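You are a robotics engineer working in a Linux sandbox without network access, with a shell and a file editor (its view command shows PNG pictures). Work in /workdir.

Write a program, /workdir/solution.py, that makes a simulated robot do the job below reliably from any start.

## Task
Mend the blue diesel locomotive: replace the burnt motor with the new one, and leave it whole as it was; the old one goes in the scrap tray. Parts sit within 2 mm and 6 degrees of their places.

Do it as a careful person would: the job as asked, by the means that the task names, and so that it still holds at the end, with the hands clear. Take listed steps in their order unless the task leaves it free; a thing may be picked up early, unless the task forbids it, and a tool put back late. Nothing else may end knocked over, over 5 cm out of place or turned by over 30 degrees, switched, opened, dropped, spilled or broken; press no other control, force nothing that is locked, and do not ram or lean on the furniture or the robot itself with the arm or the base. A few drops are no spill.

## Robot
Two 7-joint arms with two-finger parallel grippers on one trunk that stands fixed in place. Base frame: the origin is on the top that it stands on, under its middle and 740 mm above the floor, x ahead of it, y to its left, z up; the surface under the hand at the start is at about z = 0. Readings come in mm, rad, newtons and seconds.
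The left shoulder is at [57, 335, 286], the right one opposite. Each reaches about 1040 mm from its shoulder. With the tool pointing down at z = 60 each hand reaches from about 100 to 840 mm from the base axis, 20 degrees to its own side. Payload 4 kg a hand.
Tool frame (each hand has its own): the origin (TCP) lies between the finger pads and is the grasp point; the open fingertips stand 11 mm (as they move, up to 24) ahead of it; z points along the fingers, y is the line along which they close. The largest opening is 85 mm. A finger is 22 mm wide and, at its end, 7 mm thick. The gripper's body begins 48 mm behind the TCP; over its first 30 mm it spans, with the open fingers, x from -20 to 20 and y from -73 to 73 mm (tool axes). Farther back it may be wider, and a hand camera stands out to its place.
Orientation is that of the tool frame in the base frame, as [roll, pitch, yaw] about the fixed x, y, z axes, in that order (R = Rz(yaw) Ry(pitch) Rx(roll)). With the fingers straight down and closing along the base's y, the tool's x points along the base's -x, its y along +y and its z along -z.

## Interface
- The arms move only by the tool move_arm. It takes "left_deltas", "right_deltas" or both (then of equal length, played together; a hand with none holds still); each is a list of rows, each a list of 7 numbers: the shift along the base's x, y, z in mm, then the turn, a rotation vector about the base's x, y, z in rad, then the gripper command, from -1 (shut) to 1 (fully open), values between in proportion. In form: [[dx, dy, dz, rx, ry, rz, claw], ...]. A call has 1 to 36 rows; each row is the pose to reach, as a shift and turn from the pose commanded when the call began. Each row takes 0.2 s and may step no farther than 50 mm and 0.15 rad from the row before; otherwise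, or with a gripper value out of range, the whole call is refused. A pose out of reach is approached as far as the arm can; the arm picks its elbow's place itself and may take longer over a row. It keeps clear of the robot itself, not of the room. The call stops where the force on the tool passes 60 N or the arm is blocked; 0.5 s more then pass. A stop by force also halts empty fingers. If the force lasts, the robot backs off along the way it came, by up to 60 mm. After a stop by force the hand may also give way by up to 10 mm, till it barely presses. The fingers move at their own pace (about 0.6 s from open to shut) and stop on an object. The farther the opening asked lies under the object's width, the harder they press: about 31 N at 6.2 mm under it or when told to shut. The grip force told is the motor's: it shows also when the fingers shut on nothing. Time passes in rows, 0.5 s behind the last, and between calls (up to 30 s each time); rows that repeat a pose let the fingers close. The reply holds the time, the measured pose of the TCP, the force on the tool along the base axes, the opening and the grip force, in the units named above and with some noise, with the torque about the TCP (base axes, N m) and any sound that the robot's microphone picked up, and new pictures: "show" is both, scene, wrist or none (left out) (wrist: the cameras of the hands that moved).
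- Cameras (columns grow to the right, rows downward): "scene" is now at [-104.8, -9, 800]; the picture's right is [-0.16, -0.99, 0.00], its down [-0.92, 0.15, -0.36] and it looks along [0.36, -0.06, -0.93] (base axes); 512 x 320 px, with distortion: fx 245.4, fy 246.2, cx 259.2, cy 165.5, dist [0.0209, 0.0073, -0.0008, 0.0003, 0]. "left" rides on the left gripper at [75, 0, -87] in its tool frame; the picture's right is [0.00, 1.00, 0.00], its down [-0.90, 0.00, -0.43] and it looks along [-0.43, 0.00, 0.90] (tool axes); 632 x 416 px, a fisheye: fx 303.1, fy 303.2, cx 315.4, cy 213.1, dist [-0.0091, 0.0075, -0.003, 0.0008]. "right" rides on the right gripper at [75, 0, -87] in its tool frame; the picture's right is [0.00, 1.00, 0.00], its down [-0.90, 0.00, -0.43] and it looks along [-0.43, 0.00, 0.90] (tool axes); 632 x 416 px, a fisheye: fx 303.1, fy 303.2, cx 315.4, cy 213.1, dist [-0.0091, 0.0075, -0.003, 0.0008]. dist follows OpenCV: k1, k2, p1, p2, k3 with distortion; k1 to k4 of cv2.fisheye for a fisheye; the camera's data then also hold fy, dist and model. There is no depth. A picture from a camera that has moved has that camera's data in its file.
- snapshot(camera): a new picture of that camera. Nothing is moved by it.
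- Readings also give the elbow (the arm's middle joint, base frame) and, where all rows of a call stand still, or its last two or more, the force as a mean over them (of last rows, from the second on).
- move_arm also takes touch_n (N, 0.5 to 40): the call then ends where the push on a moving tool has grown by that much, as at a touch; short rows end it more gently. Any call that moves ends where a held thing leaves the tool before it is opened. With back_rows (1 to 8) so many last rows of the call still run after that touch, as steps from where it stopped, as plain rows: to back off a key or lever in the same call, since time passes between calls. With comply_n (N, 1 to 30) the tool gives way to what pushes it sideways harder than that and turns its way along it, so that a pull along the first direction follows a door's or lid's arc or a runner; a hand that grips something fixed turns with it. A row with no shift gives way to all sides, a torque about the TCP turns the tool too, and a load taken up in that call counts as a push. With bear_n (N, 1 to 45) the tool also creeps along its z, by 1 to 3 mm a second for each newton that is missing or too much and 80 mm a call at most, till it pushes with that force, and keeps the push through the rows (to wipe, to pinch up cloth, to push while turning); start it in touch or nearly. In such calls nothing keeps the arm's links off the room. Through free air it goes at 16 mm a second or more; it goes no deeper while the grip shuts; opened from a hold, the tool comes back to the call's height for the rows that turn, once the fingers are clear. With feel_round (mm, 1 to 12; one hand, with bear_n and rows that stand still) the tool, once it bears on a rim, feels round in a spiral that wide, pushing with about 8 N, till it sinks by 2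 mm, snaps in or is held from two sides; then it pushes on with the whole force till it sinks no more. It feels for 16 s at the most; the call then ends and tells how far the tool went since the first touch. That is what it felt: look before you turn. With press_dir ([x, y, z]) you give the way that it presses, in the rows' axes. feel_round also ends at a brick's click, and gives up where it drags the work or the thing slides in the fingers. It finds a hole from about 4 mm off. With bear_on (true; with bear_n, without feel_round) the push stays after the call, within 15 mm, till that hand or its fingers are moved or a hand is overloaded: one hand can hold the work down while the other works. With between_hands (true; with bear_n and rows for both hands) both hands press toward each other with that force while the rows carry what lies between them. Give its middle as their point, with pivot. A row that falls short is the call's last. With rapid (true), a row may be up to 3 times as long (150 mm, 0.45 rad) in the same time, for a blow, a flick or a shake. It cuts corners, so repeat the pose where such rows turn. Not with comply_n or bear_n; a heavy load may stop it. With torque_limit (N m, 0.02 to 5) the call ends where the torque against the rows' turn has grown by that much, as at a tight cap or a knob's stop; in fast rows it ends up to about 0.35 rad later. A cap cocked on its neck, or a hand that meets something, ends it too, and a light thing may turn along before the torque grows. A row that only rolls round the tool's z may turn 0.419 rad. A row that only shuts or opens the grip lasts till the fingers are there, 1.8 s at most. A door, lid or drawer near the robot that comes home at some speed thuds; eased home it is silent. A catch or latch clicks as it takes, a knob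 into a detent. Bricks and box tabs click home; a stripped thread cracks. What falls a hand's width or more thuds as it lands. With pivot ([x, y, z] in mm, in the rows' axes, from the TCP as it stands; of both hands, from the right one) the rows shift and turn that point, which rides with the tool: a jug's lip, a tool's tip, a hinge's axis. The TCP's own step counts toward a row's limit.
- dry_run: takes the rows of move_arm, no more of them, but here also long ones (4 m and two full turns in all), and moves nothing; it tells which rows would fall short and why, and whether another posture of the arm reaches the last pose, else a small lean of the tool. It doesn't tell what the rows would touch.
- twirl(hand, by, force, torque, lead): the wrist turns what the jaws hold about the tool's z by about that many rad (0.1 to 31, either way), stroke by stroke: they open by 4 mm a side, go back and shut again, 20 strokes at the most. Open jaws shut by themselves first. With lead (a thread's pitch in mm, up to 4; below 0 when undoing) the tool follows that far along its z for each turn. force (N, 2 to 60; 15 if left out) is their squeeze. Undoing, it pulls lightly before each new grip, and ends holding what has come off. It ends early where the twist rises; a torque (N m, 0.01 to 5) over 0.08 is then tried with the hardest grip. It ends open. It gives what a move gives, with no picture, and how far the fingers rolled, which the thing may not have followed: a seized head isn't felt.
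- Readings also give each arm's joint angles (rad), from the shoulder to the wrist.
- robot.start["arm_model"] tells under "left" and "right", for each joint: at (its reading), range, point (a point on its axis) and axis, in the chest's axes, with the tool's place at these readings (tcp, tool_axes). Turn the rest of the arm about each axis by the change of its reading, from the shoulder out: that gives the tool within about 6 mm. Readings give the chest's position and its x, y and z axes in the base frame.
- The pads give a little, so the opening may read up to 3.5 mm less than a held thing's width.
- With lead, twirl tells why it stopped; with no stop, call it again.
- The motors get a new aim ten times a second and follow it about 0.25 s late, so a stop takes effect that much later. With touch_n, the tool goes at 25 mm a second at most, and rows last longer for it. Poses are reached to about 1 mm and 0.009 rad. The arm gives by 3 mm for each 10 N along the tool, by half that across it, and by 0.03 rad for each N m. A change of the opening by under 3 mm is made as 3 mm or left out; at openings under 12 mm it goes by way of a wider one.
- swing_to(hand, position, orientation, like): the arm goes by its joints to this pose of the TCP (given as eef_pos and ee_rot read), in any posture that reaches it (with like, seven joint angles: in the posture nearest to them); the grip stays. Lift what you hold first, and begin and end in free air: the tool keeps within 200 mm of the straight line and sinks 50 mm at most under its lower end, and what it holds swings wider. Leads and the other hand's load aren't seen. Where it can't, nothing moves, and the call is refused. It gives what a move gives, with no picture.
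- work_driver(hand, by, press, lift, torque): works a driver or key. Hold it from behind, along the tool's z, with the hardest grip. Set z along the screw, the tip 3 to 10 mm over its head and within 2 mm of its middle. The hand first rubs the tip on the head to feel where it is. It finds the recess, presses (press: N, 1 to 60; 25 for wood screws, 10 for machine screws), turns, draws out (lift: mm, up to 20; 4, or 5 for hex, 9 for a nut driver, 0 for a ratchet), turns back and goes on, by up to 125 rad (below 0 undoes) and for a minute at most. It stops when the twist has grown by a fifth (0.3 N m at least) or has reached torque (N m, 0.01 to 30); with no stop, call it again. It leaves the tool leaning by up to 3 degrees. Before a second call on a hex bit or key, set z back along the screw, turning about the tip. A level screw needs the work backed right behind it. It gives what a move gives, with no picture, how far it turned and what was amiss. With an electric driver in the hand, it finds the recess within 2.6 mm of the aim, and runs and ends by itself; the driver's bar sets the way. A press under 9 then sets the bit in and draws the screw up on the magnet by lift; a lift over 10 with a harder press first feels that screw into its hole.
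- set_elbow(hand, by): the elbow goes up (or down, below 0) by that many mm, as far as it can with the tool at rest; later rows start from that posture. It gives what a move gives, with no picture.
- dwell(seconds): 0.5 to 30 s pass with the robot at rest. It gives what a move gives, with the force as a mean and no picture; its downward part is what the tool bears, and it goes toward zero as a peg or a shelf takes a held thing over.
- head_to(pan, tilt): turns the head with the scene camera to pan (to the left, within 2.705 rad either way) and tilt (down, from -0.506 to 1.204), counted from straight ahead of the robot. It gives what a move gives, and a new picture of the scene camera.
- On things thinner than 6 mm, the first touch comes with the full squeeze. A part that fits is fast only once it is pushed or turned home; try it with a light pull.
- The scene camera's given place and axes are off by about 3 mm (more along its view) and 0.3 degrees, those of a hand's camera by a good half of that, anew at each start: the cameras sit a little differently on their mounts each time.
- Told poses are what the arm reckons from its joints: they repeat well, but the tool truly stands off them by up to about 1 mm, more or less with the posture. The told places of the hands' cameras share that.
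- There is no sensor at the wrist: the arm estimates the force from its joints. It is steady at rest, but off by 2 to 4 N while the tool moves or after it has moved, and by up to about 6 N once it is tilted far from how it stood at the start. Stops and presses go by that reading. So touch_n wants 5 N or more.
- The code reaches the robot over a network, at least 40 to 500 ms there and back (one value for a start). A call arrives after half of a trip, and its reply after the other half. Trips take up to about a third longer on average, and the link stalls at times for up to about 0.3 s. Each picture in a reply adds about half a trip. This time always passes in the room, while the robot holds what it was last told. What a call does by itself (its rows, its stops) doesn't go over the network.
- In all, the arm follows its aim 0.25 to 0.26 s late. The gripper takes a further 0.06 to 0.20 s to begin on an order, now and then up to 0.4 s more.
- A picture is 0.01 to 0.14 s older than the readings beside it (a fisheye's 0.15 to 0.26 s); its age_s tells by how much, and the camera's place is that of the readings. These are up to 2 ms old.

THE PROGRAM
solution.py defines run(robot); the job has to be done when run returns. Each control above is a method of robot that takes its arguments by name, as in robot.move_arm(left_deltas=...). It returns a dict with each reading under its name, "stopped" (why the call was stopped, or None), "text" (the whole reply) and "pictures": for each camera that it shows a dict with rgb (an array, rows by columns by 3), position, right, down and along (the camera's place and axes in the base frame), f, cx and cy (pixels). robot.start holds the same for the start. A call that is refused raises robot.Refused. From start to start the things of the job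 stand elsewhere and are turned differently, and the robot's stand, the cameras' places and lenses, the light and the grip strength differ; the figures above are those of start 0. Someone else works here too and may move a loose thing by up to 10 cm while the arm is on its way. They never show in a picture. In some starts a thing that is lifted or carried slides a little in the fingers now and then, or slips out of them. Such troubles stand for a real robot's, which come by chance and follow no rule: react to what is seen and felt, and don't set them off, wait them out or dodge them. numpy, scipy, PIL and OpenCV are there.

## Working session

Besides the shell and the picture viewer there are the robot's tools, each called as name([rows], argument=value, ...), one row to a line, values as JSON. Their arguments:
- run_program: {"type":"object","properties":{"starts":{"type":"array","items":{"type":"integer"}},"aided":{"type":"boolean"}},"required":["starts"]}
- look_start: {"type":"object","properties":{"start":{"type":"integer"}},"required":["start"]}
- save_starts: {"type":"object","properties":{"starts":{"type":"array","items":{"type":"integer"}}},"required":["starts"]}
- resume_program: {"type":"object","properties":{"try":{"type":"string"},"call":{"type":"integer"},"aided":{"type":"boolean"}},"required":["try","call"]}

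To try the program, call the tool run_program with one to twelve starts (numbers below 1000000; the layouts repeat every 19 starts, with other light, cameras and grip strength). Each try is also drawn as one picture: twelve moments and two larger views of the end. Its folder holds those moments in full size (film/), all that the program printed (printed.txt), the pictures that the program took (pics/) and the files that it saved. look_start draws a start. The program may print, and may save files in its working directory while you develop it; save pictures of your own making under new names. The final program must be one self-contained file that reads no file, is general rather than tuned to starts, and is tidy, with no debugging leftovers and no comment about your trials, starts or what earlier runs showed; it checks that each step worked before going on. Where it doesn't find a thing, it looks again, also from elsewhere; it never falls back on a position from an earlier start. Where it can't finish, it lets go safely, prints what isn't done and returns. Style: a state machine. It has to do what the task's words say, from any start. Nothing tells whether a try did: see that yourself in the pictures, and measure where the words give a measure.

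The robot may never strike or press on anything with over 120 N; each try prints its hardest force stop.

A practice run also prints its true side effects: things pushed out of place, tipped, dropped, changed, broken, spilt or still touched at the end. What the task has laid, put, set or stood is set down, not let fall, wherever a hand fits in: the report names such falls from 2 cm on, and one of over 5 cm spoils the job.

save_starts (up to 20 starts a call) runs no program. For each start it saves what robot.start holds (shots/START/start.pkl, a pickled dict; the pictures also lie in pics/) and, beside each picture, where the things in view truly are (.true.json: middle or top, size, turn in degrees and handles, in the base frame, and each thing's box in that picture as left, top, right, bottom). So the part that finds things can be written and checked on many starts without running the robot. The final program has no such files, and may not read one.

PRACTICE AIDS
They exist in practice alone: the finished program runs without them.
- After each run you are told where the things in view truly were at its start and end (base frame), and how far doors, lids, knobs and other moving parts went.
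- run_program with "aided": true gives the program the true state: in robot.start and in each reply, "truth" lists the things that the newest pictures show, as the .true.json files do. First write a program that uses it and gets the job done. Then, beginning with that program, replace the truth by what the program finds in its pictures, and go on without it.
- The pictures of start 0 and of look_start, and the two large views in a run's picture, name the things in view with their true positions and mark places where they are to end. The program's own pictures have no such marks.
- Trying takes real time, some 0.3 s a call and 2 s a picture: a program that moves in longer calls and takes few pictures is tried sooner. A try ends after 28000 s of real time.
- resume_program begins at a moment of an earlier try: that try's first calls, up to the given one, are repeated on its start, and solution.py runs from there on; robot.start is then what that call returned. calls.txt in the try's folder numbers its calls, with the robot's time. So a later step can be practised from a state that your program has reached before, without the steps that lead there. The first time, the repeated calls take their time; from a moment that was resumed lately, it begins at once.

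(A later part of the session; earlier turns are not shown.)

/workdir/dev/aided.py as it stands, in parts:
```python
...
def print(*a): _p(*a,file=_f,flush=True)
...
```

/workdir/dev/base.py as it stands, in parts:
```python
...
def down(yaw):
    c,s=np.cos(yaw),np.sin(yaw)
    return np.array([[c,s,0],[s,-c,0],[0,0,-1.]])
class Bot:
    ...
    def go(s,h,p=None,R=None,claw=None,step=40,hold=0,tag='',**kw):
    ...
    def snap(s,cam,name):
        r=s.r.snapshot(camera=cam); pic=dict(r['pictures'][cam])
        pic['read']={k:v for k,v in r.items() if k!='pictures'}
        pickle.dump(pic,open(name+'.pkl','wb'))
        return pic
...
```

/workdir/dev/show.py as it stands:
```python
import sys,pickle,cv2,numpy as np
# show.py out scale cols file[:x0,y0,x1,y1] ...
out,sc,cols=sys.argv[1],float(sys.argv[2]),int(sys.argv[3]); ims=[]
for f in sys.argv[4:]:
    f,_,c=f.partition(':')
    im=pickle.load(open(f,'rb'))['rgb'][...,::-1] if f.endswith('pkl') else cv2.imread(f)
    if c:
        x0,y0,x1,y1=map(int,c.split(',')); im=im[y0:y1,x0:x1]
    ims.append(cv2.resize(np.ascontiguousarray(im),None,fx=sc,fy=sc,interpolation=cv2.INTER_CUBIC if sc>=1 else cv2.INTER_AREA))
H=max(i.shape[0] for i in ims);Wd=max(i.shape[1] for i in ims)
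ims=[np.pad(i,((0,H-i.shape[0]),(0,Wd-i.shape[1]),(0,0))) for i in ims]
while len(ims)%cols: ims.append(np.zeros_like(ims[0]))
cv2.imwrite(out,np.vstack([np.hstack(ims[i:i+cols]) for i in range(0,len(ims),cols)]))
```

```bash
cd /workdir; for d in runs/010*; do echo == $d; grep -E "!!|LOST|TILTED|SHORT|correct|stopped in|leant|thud" $d/log.txt | grep -v "^touch" | sed "s/'size': \[[^]]*\], //" | cut -c1-270; done
```

```text
== runs/010_start1
correct [-0.7 -1.5]
correct [-1.7  0.1]
== runs/010_start10
== runs/010_start11
== runs/010_start12
!! IN HAND locobo_carried 41.4 [ 0.3 -0.4 13.1] -> [-0.6  0.2 16.8] {'name': 'locomotive body', 'centre': [250.0, 23.0, 80.0], 'yaw': -90.0, 'tilt': 0, 'foot_top_z': [61.0, 99.0]} tcp [249.7  23.6  96.8] w 34.8
!! IN HAND newmo_lift 118.2 [-0.3 -0.5 21.6] -> [  1.6 -11.2  83.4] {'name': 'new motor', 'centre': [222.0, -200.0, 12.0], 'yaw': -173.0, 'tilt': 180, 'foot_top_z': [4.0, 20.0]} tcp [ 210.9 -198.5   95.4] w 0.0
   newmo_lift 118.2 ['stopped in row 6 (left hand): the held thing left the tool; the commanded pose is now the measured one']
LOST {'name': 'new motor', 'centre': [222.0, -200.0, 12.0], 'yaw': -173.0, 'tilt': 180, 'foot_top_z': [4.0, 20.0]}
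TILTED {'name': 'new motor', 'centre': [222.0, -200.0, 12.0], 'yaw': -173.0, 'tilt': 180, 'foot_top_z': [4.0, 20.0]}
== runs/010_start13
== runs/010_start14
!! IN HAND circbo_lift 120.2 [ 0.1 -0.6 23.2] -> [-0.2  0.4 24.9] {'name': 'circuit board', 'centre': [129.0, -26.0, 68.0], 'yaw': -81.0, 'tilt': 0, 'foot_top_z': [63.0, 74.0]} tcp [128.6 -26.   92.9] w 16.0
!! IN HAND locobo_lift 144.4 [ 0.4 -0.  12.4] -> [ 0.9 -0.4 17.2] {'name': 'locomotive body', 'centre': [217.0, -15.0, 79.0], 'yaw': -81.0, 'tilt': 0, 'foot_top_z': [61.0, 97.0]} tcp [217.5 -15.9  96.2] w 35.0
== runs/010_start2
!! IN HAND locobo_lift 34.4 [-0.3  0.7 13.6] -> [ 0.2  0.1 21.2] {'name': 'locomotive body', 'centre': [359.0, -46.0, 76.0], 'yaw': -98.0, 'tilt': 1, 'foot_top_z': [58.0, 95.0]} tcp [358.9 -46.2  97.2] w 34.8
!! IN HAND newmo_lift 99.0 [-0.1  0.9 21. ] -> [ -4.3 -34.7  83.8] {'name': 'new motor', 'centre': [283.0, -348.0, 12.0], 'yaw': -91.0, 'tilt': 180, 'foot_top_z': [4.0, 20.0]} tcp [ 316.3 -337.    95.8] w 0.0
!! MOVED newmo_lift 99.0 [316.0, -337.0, 8.0] -78.0 -> {'name': 'spares tray', 'centre': [308.0, -338.0, 8.0], 'yaw': -79.0, 'tilt': 0, 'foot_top_z': [0.0, 16.0]} tcp [ 316.3 -337.    95.8]
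   newmo_lift 99.0 ['stopped in row 5 (right hand): the held thing left the tool; the commanded pose is now the measured one']
LOST {'name': 'new motor', 'centre': [283.0, -348.0, 12.0], 'yaw': -91.0, 'tilt': 180, 'foot_top_z': [4.0, 20.0]}
TILTED {'name': 'new motor', 'centre': [283.0, -348.0, 12.0], 'yaw': -91.0, 'tilt': 180, 'foot_top_z': [4.0, 20.0]}
  SHORT  end 37.4173756428748 [ 283.2 -347.7  200. ] [1.251, 1.318, -0.632, 0.019, 0.63, 1.803, 0.33]
== runs/010_start3
== runs/010_start4
!! IN HAND press 128.7 [-0.2 -0.6 22.7] -> [-1.2 -0.7 21.1] {'name': 'circuit board', 'centre': [268.0, 6.0, 57.0], 'yaw': -99.0, 'tilt': 0, 'foot_top_z': [52.0, 62.0]} tcp [268.7   7.1  78.1] w 16.1
!! MOVED grip 130.7 [268.0, 6.0, 57.0] -99.0 -> {'name': 'circuit board', 'centre': [269.0, 8.0, 53.0], 'yaw': -99.0, 'tilt': 0, 'foot_top_z': [48.0, 59.0]} tcp [268.8   7.2  78. ]
== runs/010_start5
== runs/010_start6
!! IN HAND burnmo_carried 99.0 [ 0.8 -0.2 22. ] -> [ 0.4 -0.2 25.8] {'name': 'burnt motor', 'centre': [313.0, 262.0, 70.0], 'yaw': -94.0, 'tilt': 0, 'foot_top_z': [62.0, 78.0]} tcp [313.2 261.5  95.8] w 20.1
!! IN HAND newmo_carried 130.7 [ 0.1  0.4 20.9] -> [-0.2 -0.3 23. ] {'name': 'new motor', 'centre': [247.0, 21.0, 73.0], 'yaw': -128.0, 'tilt': 1, 'foot_top_z': [65.0, 82.0]} tcp [247.3  20.9  96. ] w 20.1
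!! IN HAND circbo_carried 162.0 [ 0.2  0.1 22.7] -> [ 0.2 -0.7 24.6] {'name': 'circuit board', 'centre': [248.0, 21.0, 69.0], 'yaw': -128.0, 'tilt': 0, 'foot_top_z': [63.0, 74.0]} tcp [248.3  20.5  93.6] w 16.0
!! IN HAND locobo_carried 193.7 [ 0.4 -0.1 12.3] -> [-0.1  0.3 16.4] {'name': 'locomotive body', 'centre': [248.0, 20.0, 80.0], 'yaw': -128.0, 'tilt': 0, 'foot_top_z': [61.0, 99.0]} tcp [247.8  20.3  96.4] w 34.7
== runs/010_start9
```

```bash
cd /workdir/runs; grep -A14 "touch circuit board 12" 010_start4/log.txt | cut -c1-150; grep -B3 -A3 "newmo_lift" 010_start2/log.txt | cut -c1-150| head -5; grep -h -B1 "heard: snap" 010*/log.txt | grep -v "^--" | grep -v heard | cut -c1-60 | tr '\n' ';'; python3 ../dev/show.py /tmp/a.png 1.6 3 $(ls 010_start2/*newmo_grip.pkl):150,100,480,380 $(ls 010_start2/*newmo_lift.pkl):150,100,480,380 $(ls 010_start2/*lost.pkl):150,100,480,380 $(ls 010_start12/*newmo_near.pkl):150,100,480,380 $(ls 010_start12/*newmo_lift.pkl):150,100,480,380 $(ls 010_start12/*lost.pkl):150,100,480,380
```

```text
touch circuit board 124.0 dz 5.299999999999997 [1.3, 0.0, 0.0] stopped in row 3 (right hand): the force on the tool changed
   press 5.2 [0.2, -2.5, 7.0]
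   press 5.2 [-1.1, -3.1, 13.1]
   press 5.2 [-1.9, -5.1, 21.2]
   press 5.2 [-2.9, -6.9, 28.5]
   press 4.8 [-3.5, -7.9, 32.7]
!! IN HAND press 128.7 [-0.2 -0.6 22.7] -> [-1.2 -0.7 21.1] {'name': 'circuit board', 'centre': [268.0, 6.0, 57.0], 'size': [102.0, 24.0, 10.0], 'yaw'
   press 3.6 [-3.8, -9.1, 38.1]
!! MOVED grip 130.7 [268.0, 6.0, 57.0] -99.0 -> {'name': 'circuit board', 'centre': [269.0, 8.0, 53.0], 'size': [102.0, 24.0, 10.0], 'yaw': -99.0, 'ti
placed {'name': 'circuit board', 'centre': [269.0, 8.0, 53.0], 'size': [102.0, 24.0, 10.0], 'yaw': -99.0, 'tilt': 0, 'foot_top_z': [48.0, 59.0]}
right gripped locomotive body 140.0 35.1 34.7 [-0.5, -0.4, 0.4] elbow [229.1, -129.0, 615.0] [0.894, 0.681, -0.531, 2.147, 0.73, 0.497, -0.578]
touch locomotive body 152.7 dz 1.7000000000000028 [1.8, -0.7, 0.8] stopped in row 11 (right hand): the force on the tool change
   press 1.5 [1.4, -1.7, 6.5]
   press 1.4 [0.6, -3.6, 14.3]
   press 155.1 ['heard: snap']
touch burnt motor 82.7 dz 0.10000000000000142 [1.3, -0.2, -1.3] stopped in row 8 (right hand): the force on the tool changed
placed {'name': 'burnt motor', 'centre': [367.0, 191.0, 12.0], 'size': [71.0, 20.0, 16.0], 'yaw': -103.0, 'tilt': 0, 'foot_top_z': [4.0, 20.0]}
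right gripped new motor 95.2 20.0 41.0 [0.9, 0.4, 0.4] elbow [267.0, -433.9, 637.0] [-0.44, 0.59, -0.548, 2.456, 1.077, 0.337, 0.696]
!! IN HAND newmo_lift 99.0 [-0.1  0.9 21. ] -> [ -4.3 -34.7  83.8] {'name': 'new motor', 'centre': [283.0, -348.0, 12.0], 'size': [71.0, 20.0, 16.0], 
!! MOVED newmo_lift 99.0 [316.0, -337.0, 8.0] -78.0 -> {'name': 'spares tray', 'centre': [308.0, -338.0, 8.0], 'size': [130.0, 100.0, 16.0], 'yaw': -7
   press 1.2 [-0.7, 2.2, 6.2];   press 1.4 [-0.9, -2.5, 16.1];   press 1.7 [-3.0, 1.7, 9.7];   press 1.0 [-2.2, 4.2, 15.2];   press 1.4 [-3.0, 0.9, 6.9];   press 0.7 [-2.2, 5.3, 12.6];   press 2.9 [-1.8, -2.4, 14.6];   press 5.1 [1.0, -4.9, 13.0];   press 1.0 [-0.8, 2.8, 14.0];   press 0.5 [0.1, 3.5, 19.1];   press 1.4 [0.6, -3.6, 14.3];   press 1.2 [-0.9, 2.4, 8.6];   press 0.9 [-0.8, 3.3, 17.5];   press 3.4 [0.9, -3.1, 9.2];   press 4.4 [2.3, -3.3, 21.0];   press 1.0 [-0.9, -0.9, 5.9];   press 1.2 [-3.2, -4.8, 13.0];
```

View /tmp/a.png

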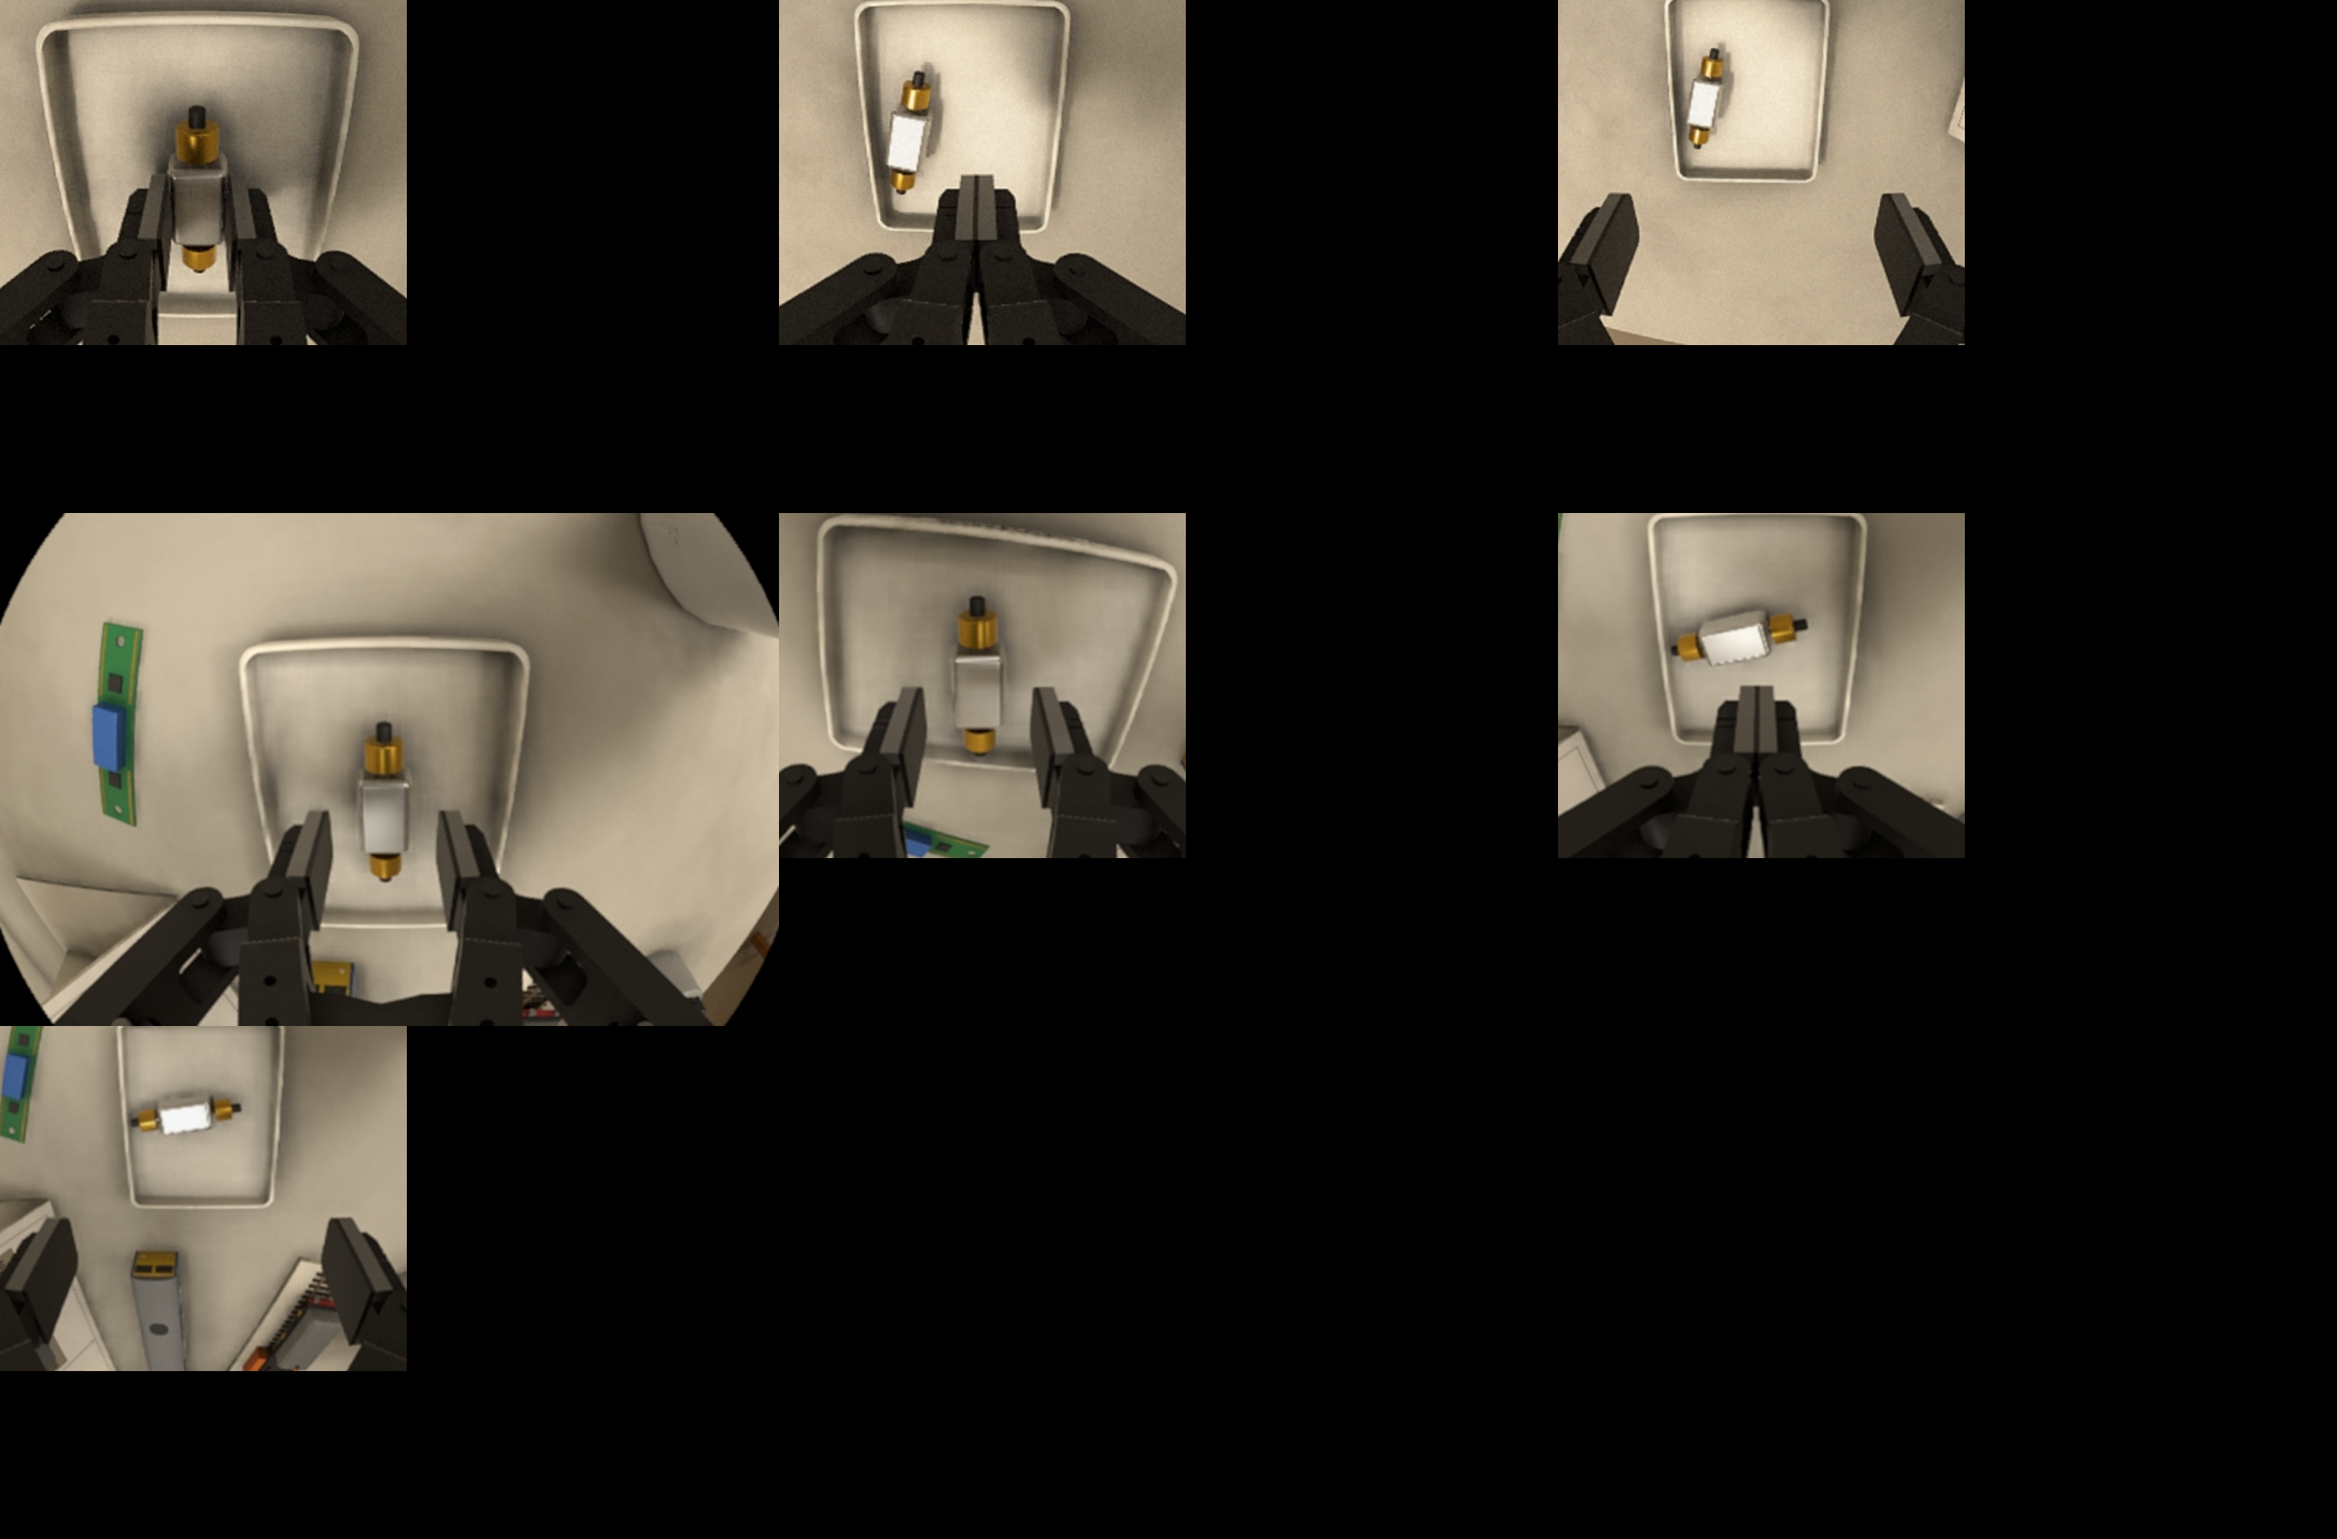

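```bash
cd /workdir/runs; ls 010_start12/*.pkl | tail -12 | tr '\n' ' '; python3 - <<'E'
import pickle,glob
for f in sorted(glob.glob('010_start12/*newmo*.pkl')):
    p=pickle.load(open(f,'rb')); r=p['read']; print(f,r['t'],r['left_eef_pos'],[(t['name'],t['centre'],t['yaw']) for t in r['truth'] if t['name'] in('new motor','spares tray')])
E
tail -12 010_start12/calls.txt | tr '\n' ';'; tail -9 010_start2/calls.txt | tr '\n' ';'
cd ..; cat > solution.py <<'E'
import sys,os
sys.path.insert(0,'/workdir/dev')
from base import *
import base
base.Bot.rep=lambda *a:None
def run(robot):
    b=Bot(robot); h='left'
    m=np.array([222,-200,0.]); Z=np.array([0,0,1.])
    y=np.radians(7-90)
    b.go(h,m+Z*100,down(y),claw=1)
    u=np.array([np.cos(y),np.sin(y),0])
    b.go(h,m+Z*38+u*0,hold=2); b.snap(h,'a')
    b.go(h,m+Z*45-u*60,hold=2); b.snap(h,'b')
    b.go(h,m+Z*100,down(np.radians(7)))
    b.go(h,m+Z*45-np.array([20,0,0]),hold=2); b.snap(h,'c')
E
```

```text
010_start12/19_burnmo_carried.pkl 010_start12/20_burnmo_placed.pkl 010_start12/21_scene.pkl 010_start12/22_over.pkl 010_start12/23_newmo_far.pkl 010_start12/24_newmo_near.pkl 010_start12/25_newmo_grip.pkl 010_start12/26_newmo_lift.pkl 010_start12/27_lost.pkl 010_start12/28_newmo_far.pkl 010_start12/29_newmo_near.pkl 010_start12/30_end.pkl 010_start12/23_newmo_far.pkl 110.2 [211.3, -196.7, 129.9] [('new motor', [211.0, -198.0, 12.0], -91.0), ('spares tray', [211.0, -198.0, 8.0], -91.0)]
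010_start12/24_newmo_near.pkl 111.6 [211.3, -198.3, 50.7] [('new motor', [211.0, -198.0, 12.0], -91.0), ('spares tray', [211.0, -198.0, 8.0], -91.0)]
010_start12/25_newmo_grip.pkl 115.1 [210.5, -198.2, 33.6] [('new motor', [211.0, -198.0, 12.0], -91.0), ('spares tray', [211.0, -198.0, 8.0], -91.0)]
010_start12/26_newmo_lift.pkl 118.2 [210.9, -198.5, 95.4] [('new motor', [222.0, -200.0, 12.0], -173.0), ('spares tray', [212.0, -198.0, 8.0], -91.0)]
010_start12/28_newmo_far.pkl 124.6 [221.9, -199.9, 130.1] [('new motor', [222.0, -200.0, 12.0], -173.0), ('spares tray', [212.0, -198.0, 8.0], -91.0)]
010_start12/29_newmo_near.pkl 126.2 [221.6, -200.3, 50.3] [('new motor', [222.0, -200.0, 12.0], -173.0), ('spares tray', [212.0, -198.0, 8.0], -91.0)]
58 110.2 s move_arm;59 111.6 s move_arm;60 112.9 s move_arm;61 114.3 s move_arm;62 115.1 s move_arm;63 116.5 s move_arm;64 118.2 s move_arm;65 119.8 s dwell;66 121.2 s move_arm;67 124.6 s move_arm;68 126.2 s move_arm;69 128.1 s move_arm;59 99.0 s move_arm;60 100.7 s dwell;61 102.1 s move_arm;62 105.9 s move_arm;63 106.0 s snapshot;64 110.3 s move_arm;65 114.1 s move_arm;66 115.5 s move_arm;67 117.1 s move_arm;
```

resume_program(try="010_start12", call=68, aided=true)

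```text
start 12: the program ran to its end; ended at 137 s after 8 calls; force stops 0; side effects: none; picture: runs/011_start12/film.png
truly, at the start (base frame, mm): service stand middle [143.0, 64.0, 12.0], turned -109.0 degrees; new motor middle [211.0, -198.0, 12.0], turned -91.0 degrees; diesel chassis middle [143.0, 64.0, 33.0], turned -109.0 degrees; locomotive body middle [143.0, 64.0, 47.0], turned -109.0 degrees; diesel scrap top [213.0, 317.0, 4.0], turned -93.0 degrees; locomotive leaflet middle [411.0, 83.0, 133.0], turned -86.0 degrees; green t-shirt middle [215.0, 694.0, 34.0], its own corners (two of the hem, then the upper outer ends) [[193.0, 664.0, 1.0], [203.0, 722.0, 1.0], [183.0, 789.0, 1.0], [259.0, 644.0, 1.0]], the middle of its top edge [220.0, 729.0, 60.0], 18% lying open; scrap tray middle [213.0, 317.0, 8.0], turned -93.0 degrees; spares tray middle [211.0, -198.0, 8.0], turned -91.0 degrees
truly, at the end (base frame, mm): service stand middle [143.0, 64.0, 12.0], turned -109.0 degrees; new motor middle [222.0, -200.0, 12.0], turned -173.0 degrees; diesel chassis middle [143.0, 64.0, 33.0], turned -109.0 degrees; circuit board middle [338.0, -232.0, 5.0], turned -109.0 degrees; locomotive body middle [250.0, 24.0, 18.0], turned -90.0 degrees; burnt motor middle [213.0, 317.0, 12.0], turned -93.0 degrees; diesel scrap top [213.0, 317.0, 4.0], turned -93.0 degrees; spares tray middle [212.0, -198.0, 8.0], turned -91.0 degrees; locomotive leaflet middle [411.0, 83.0, 133.0], turned -86.0 degrees
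```

```bash
cd /workdir/runs; python3 ../dev/show.py /tmp/a.png 3.2 3 011*/a.pkl:225,180,405,330 011*/b.pkl:225,60,405,210 011*/c.pkl:225,130,405,280 005*/n1.pkl:225,175,405,325 $(ls 010_start12/*newmo_near.pkl | head -1):225,160,405,310 002*/m2.pkl:230,150,410,300
```

```text
Traceback (most recent call last):
  File "/workdir/runs/../dev/show.py", line 6, in <module>
    im=pickle.load(open(f,'rb'))['rgb'][...,::-1] if f.endswith('pkl') else cv2.imread(f)
                   ~~~~^^^^^^^^
FileNotFoundError: [Errno 2] No such file or directory: '011*/a.pkl'
```

View /tmp/a.png

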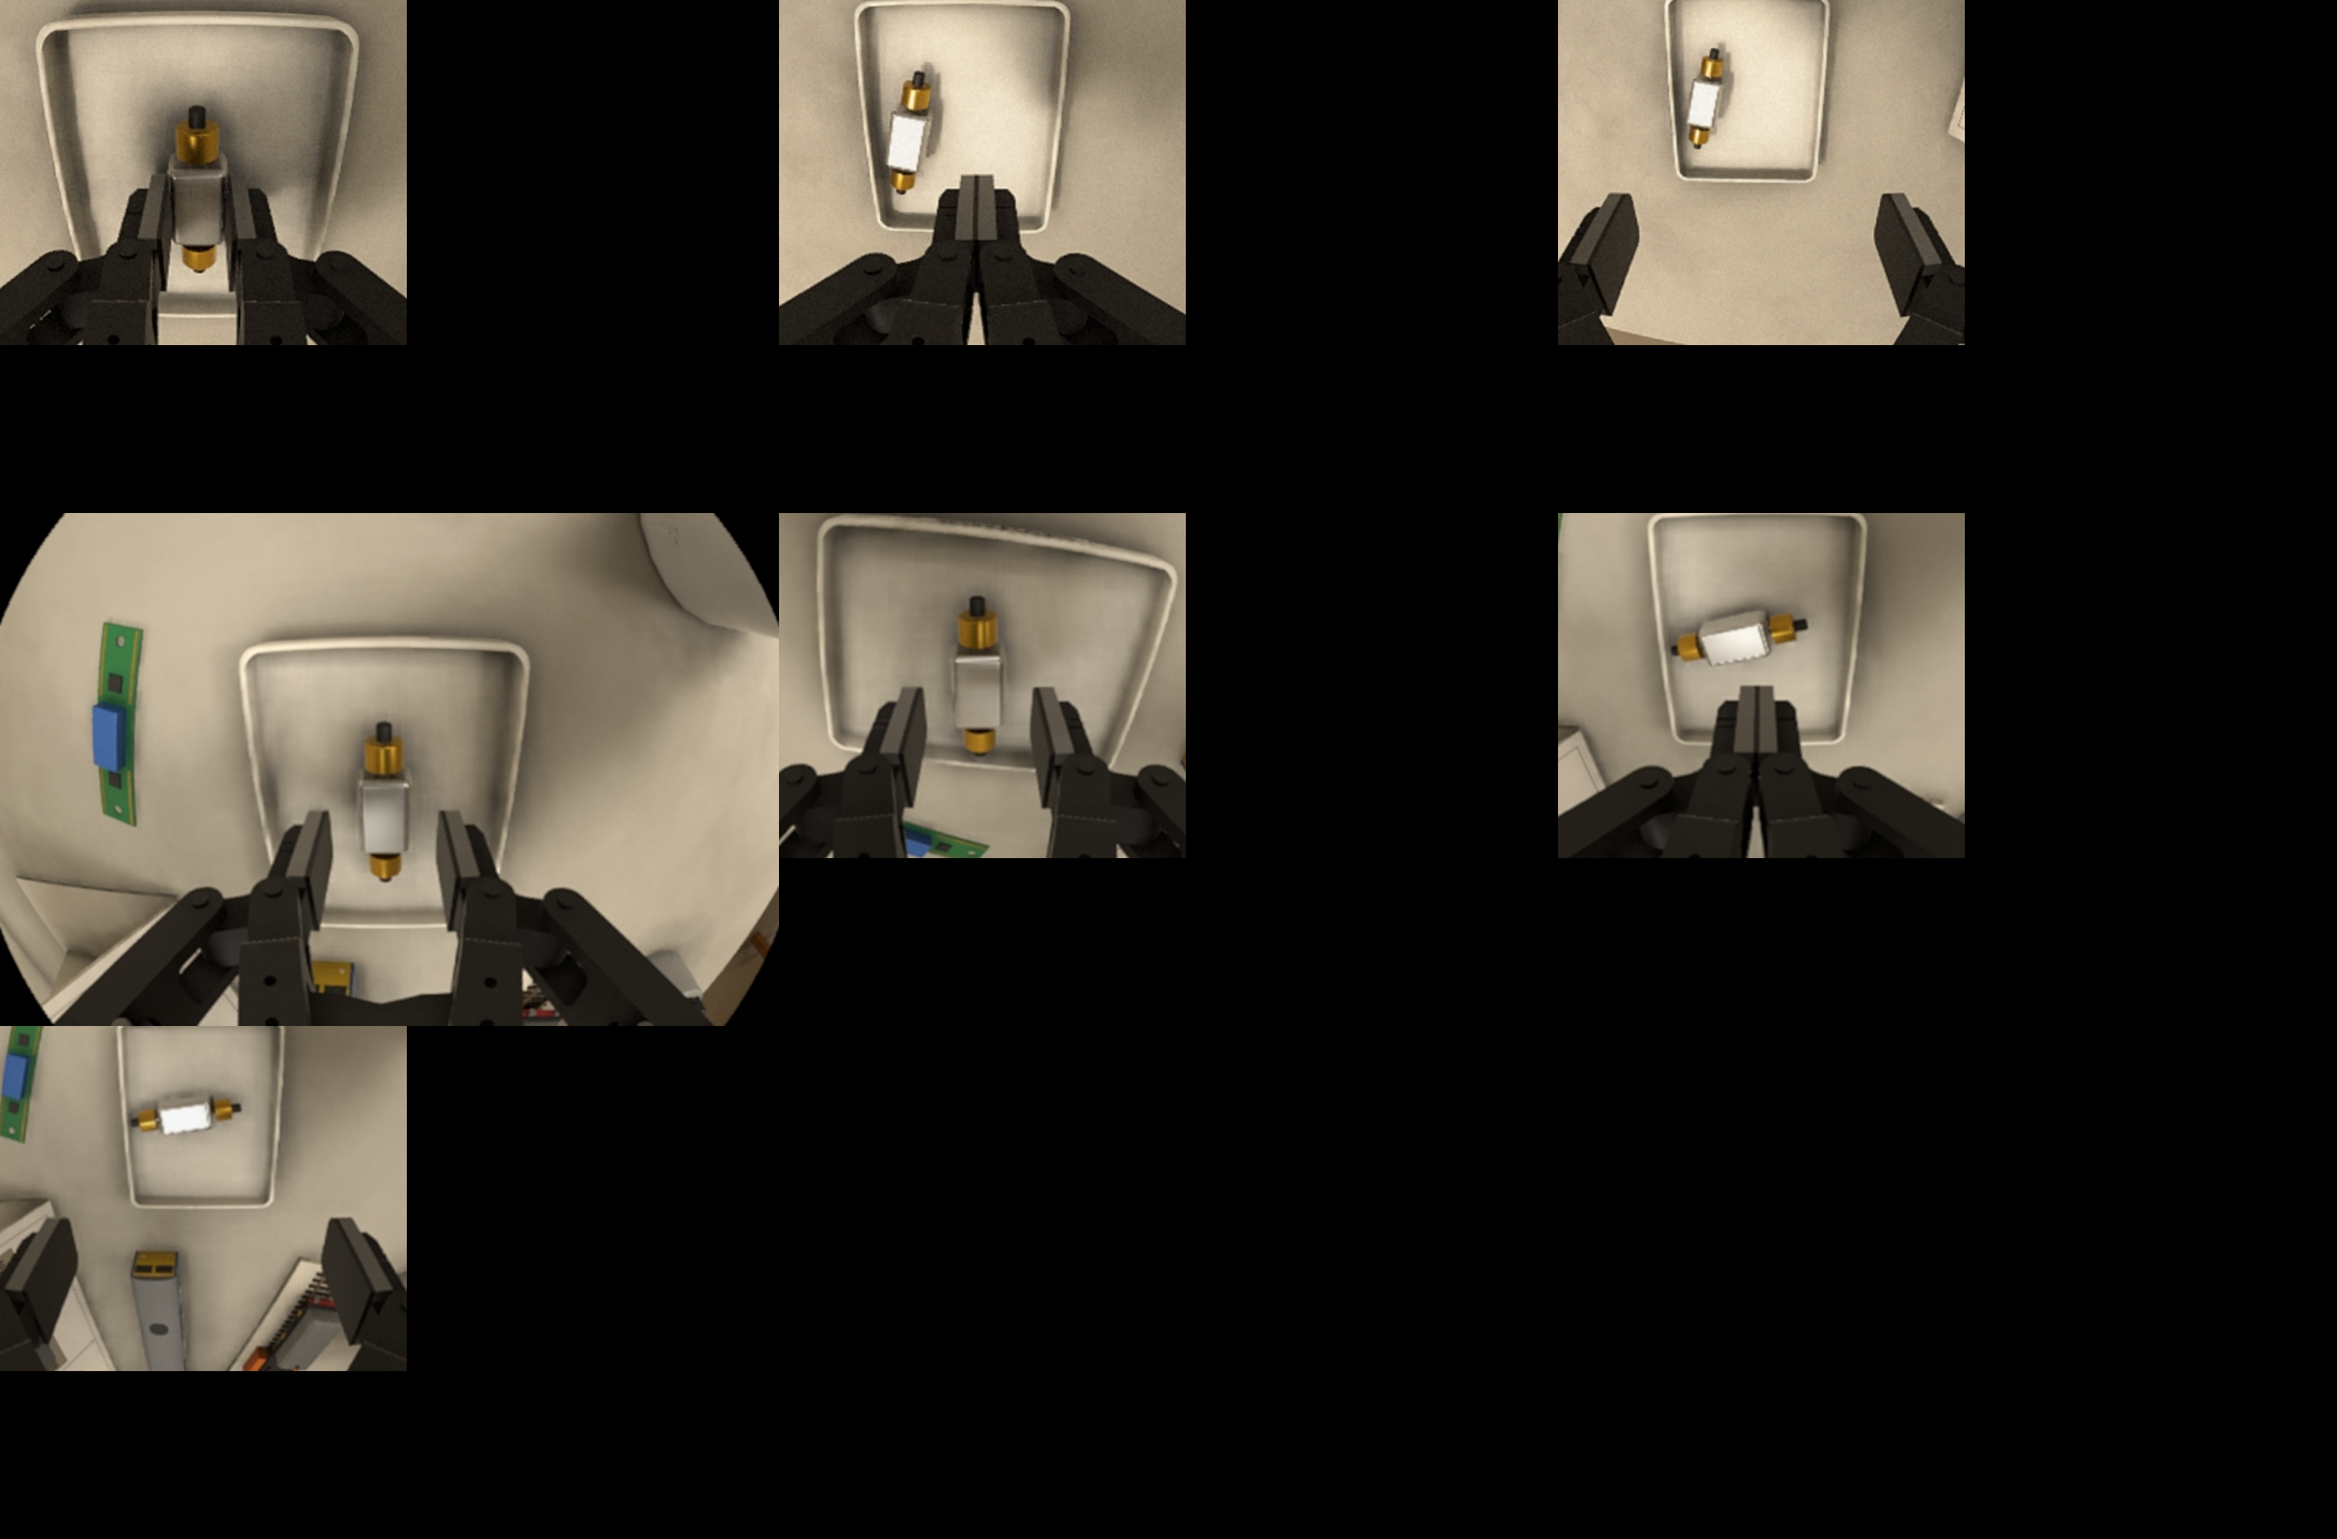

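```bash
cd /workdir/runs; sed -i "s/^import sys,pickle,cv2,numpy as np/import sys,pickle,cv2,glob,os,numpy as np/; s/    f,_,c=f.partition(':')/    f,_,c=f.partition(':'); f=sorted(glob.glob(f))[0]/" ../dev/show.py; rm /tmp/a.png; python3 ../dev/show.py /tmp/a.png 2.8 3 '011*/a.pkl:225,180,405,330' '011*/b.pkl:225,60,405,210' '011*/c.pkl:225,130,405,280' '005*/n1.pkl:225,175,405,325' 010_start12/24_newmo_near.pkl:225,160,405,310 '002*/m2.pkl:230,150,410,300'
```

```text
(no output)
```

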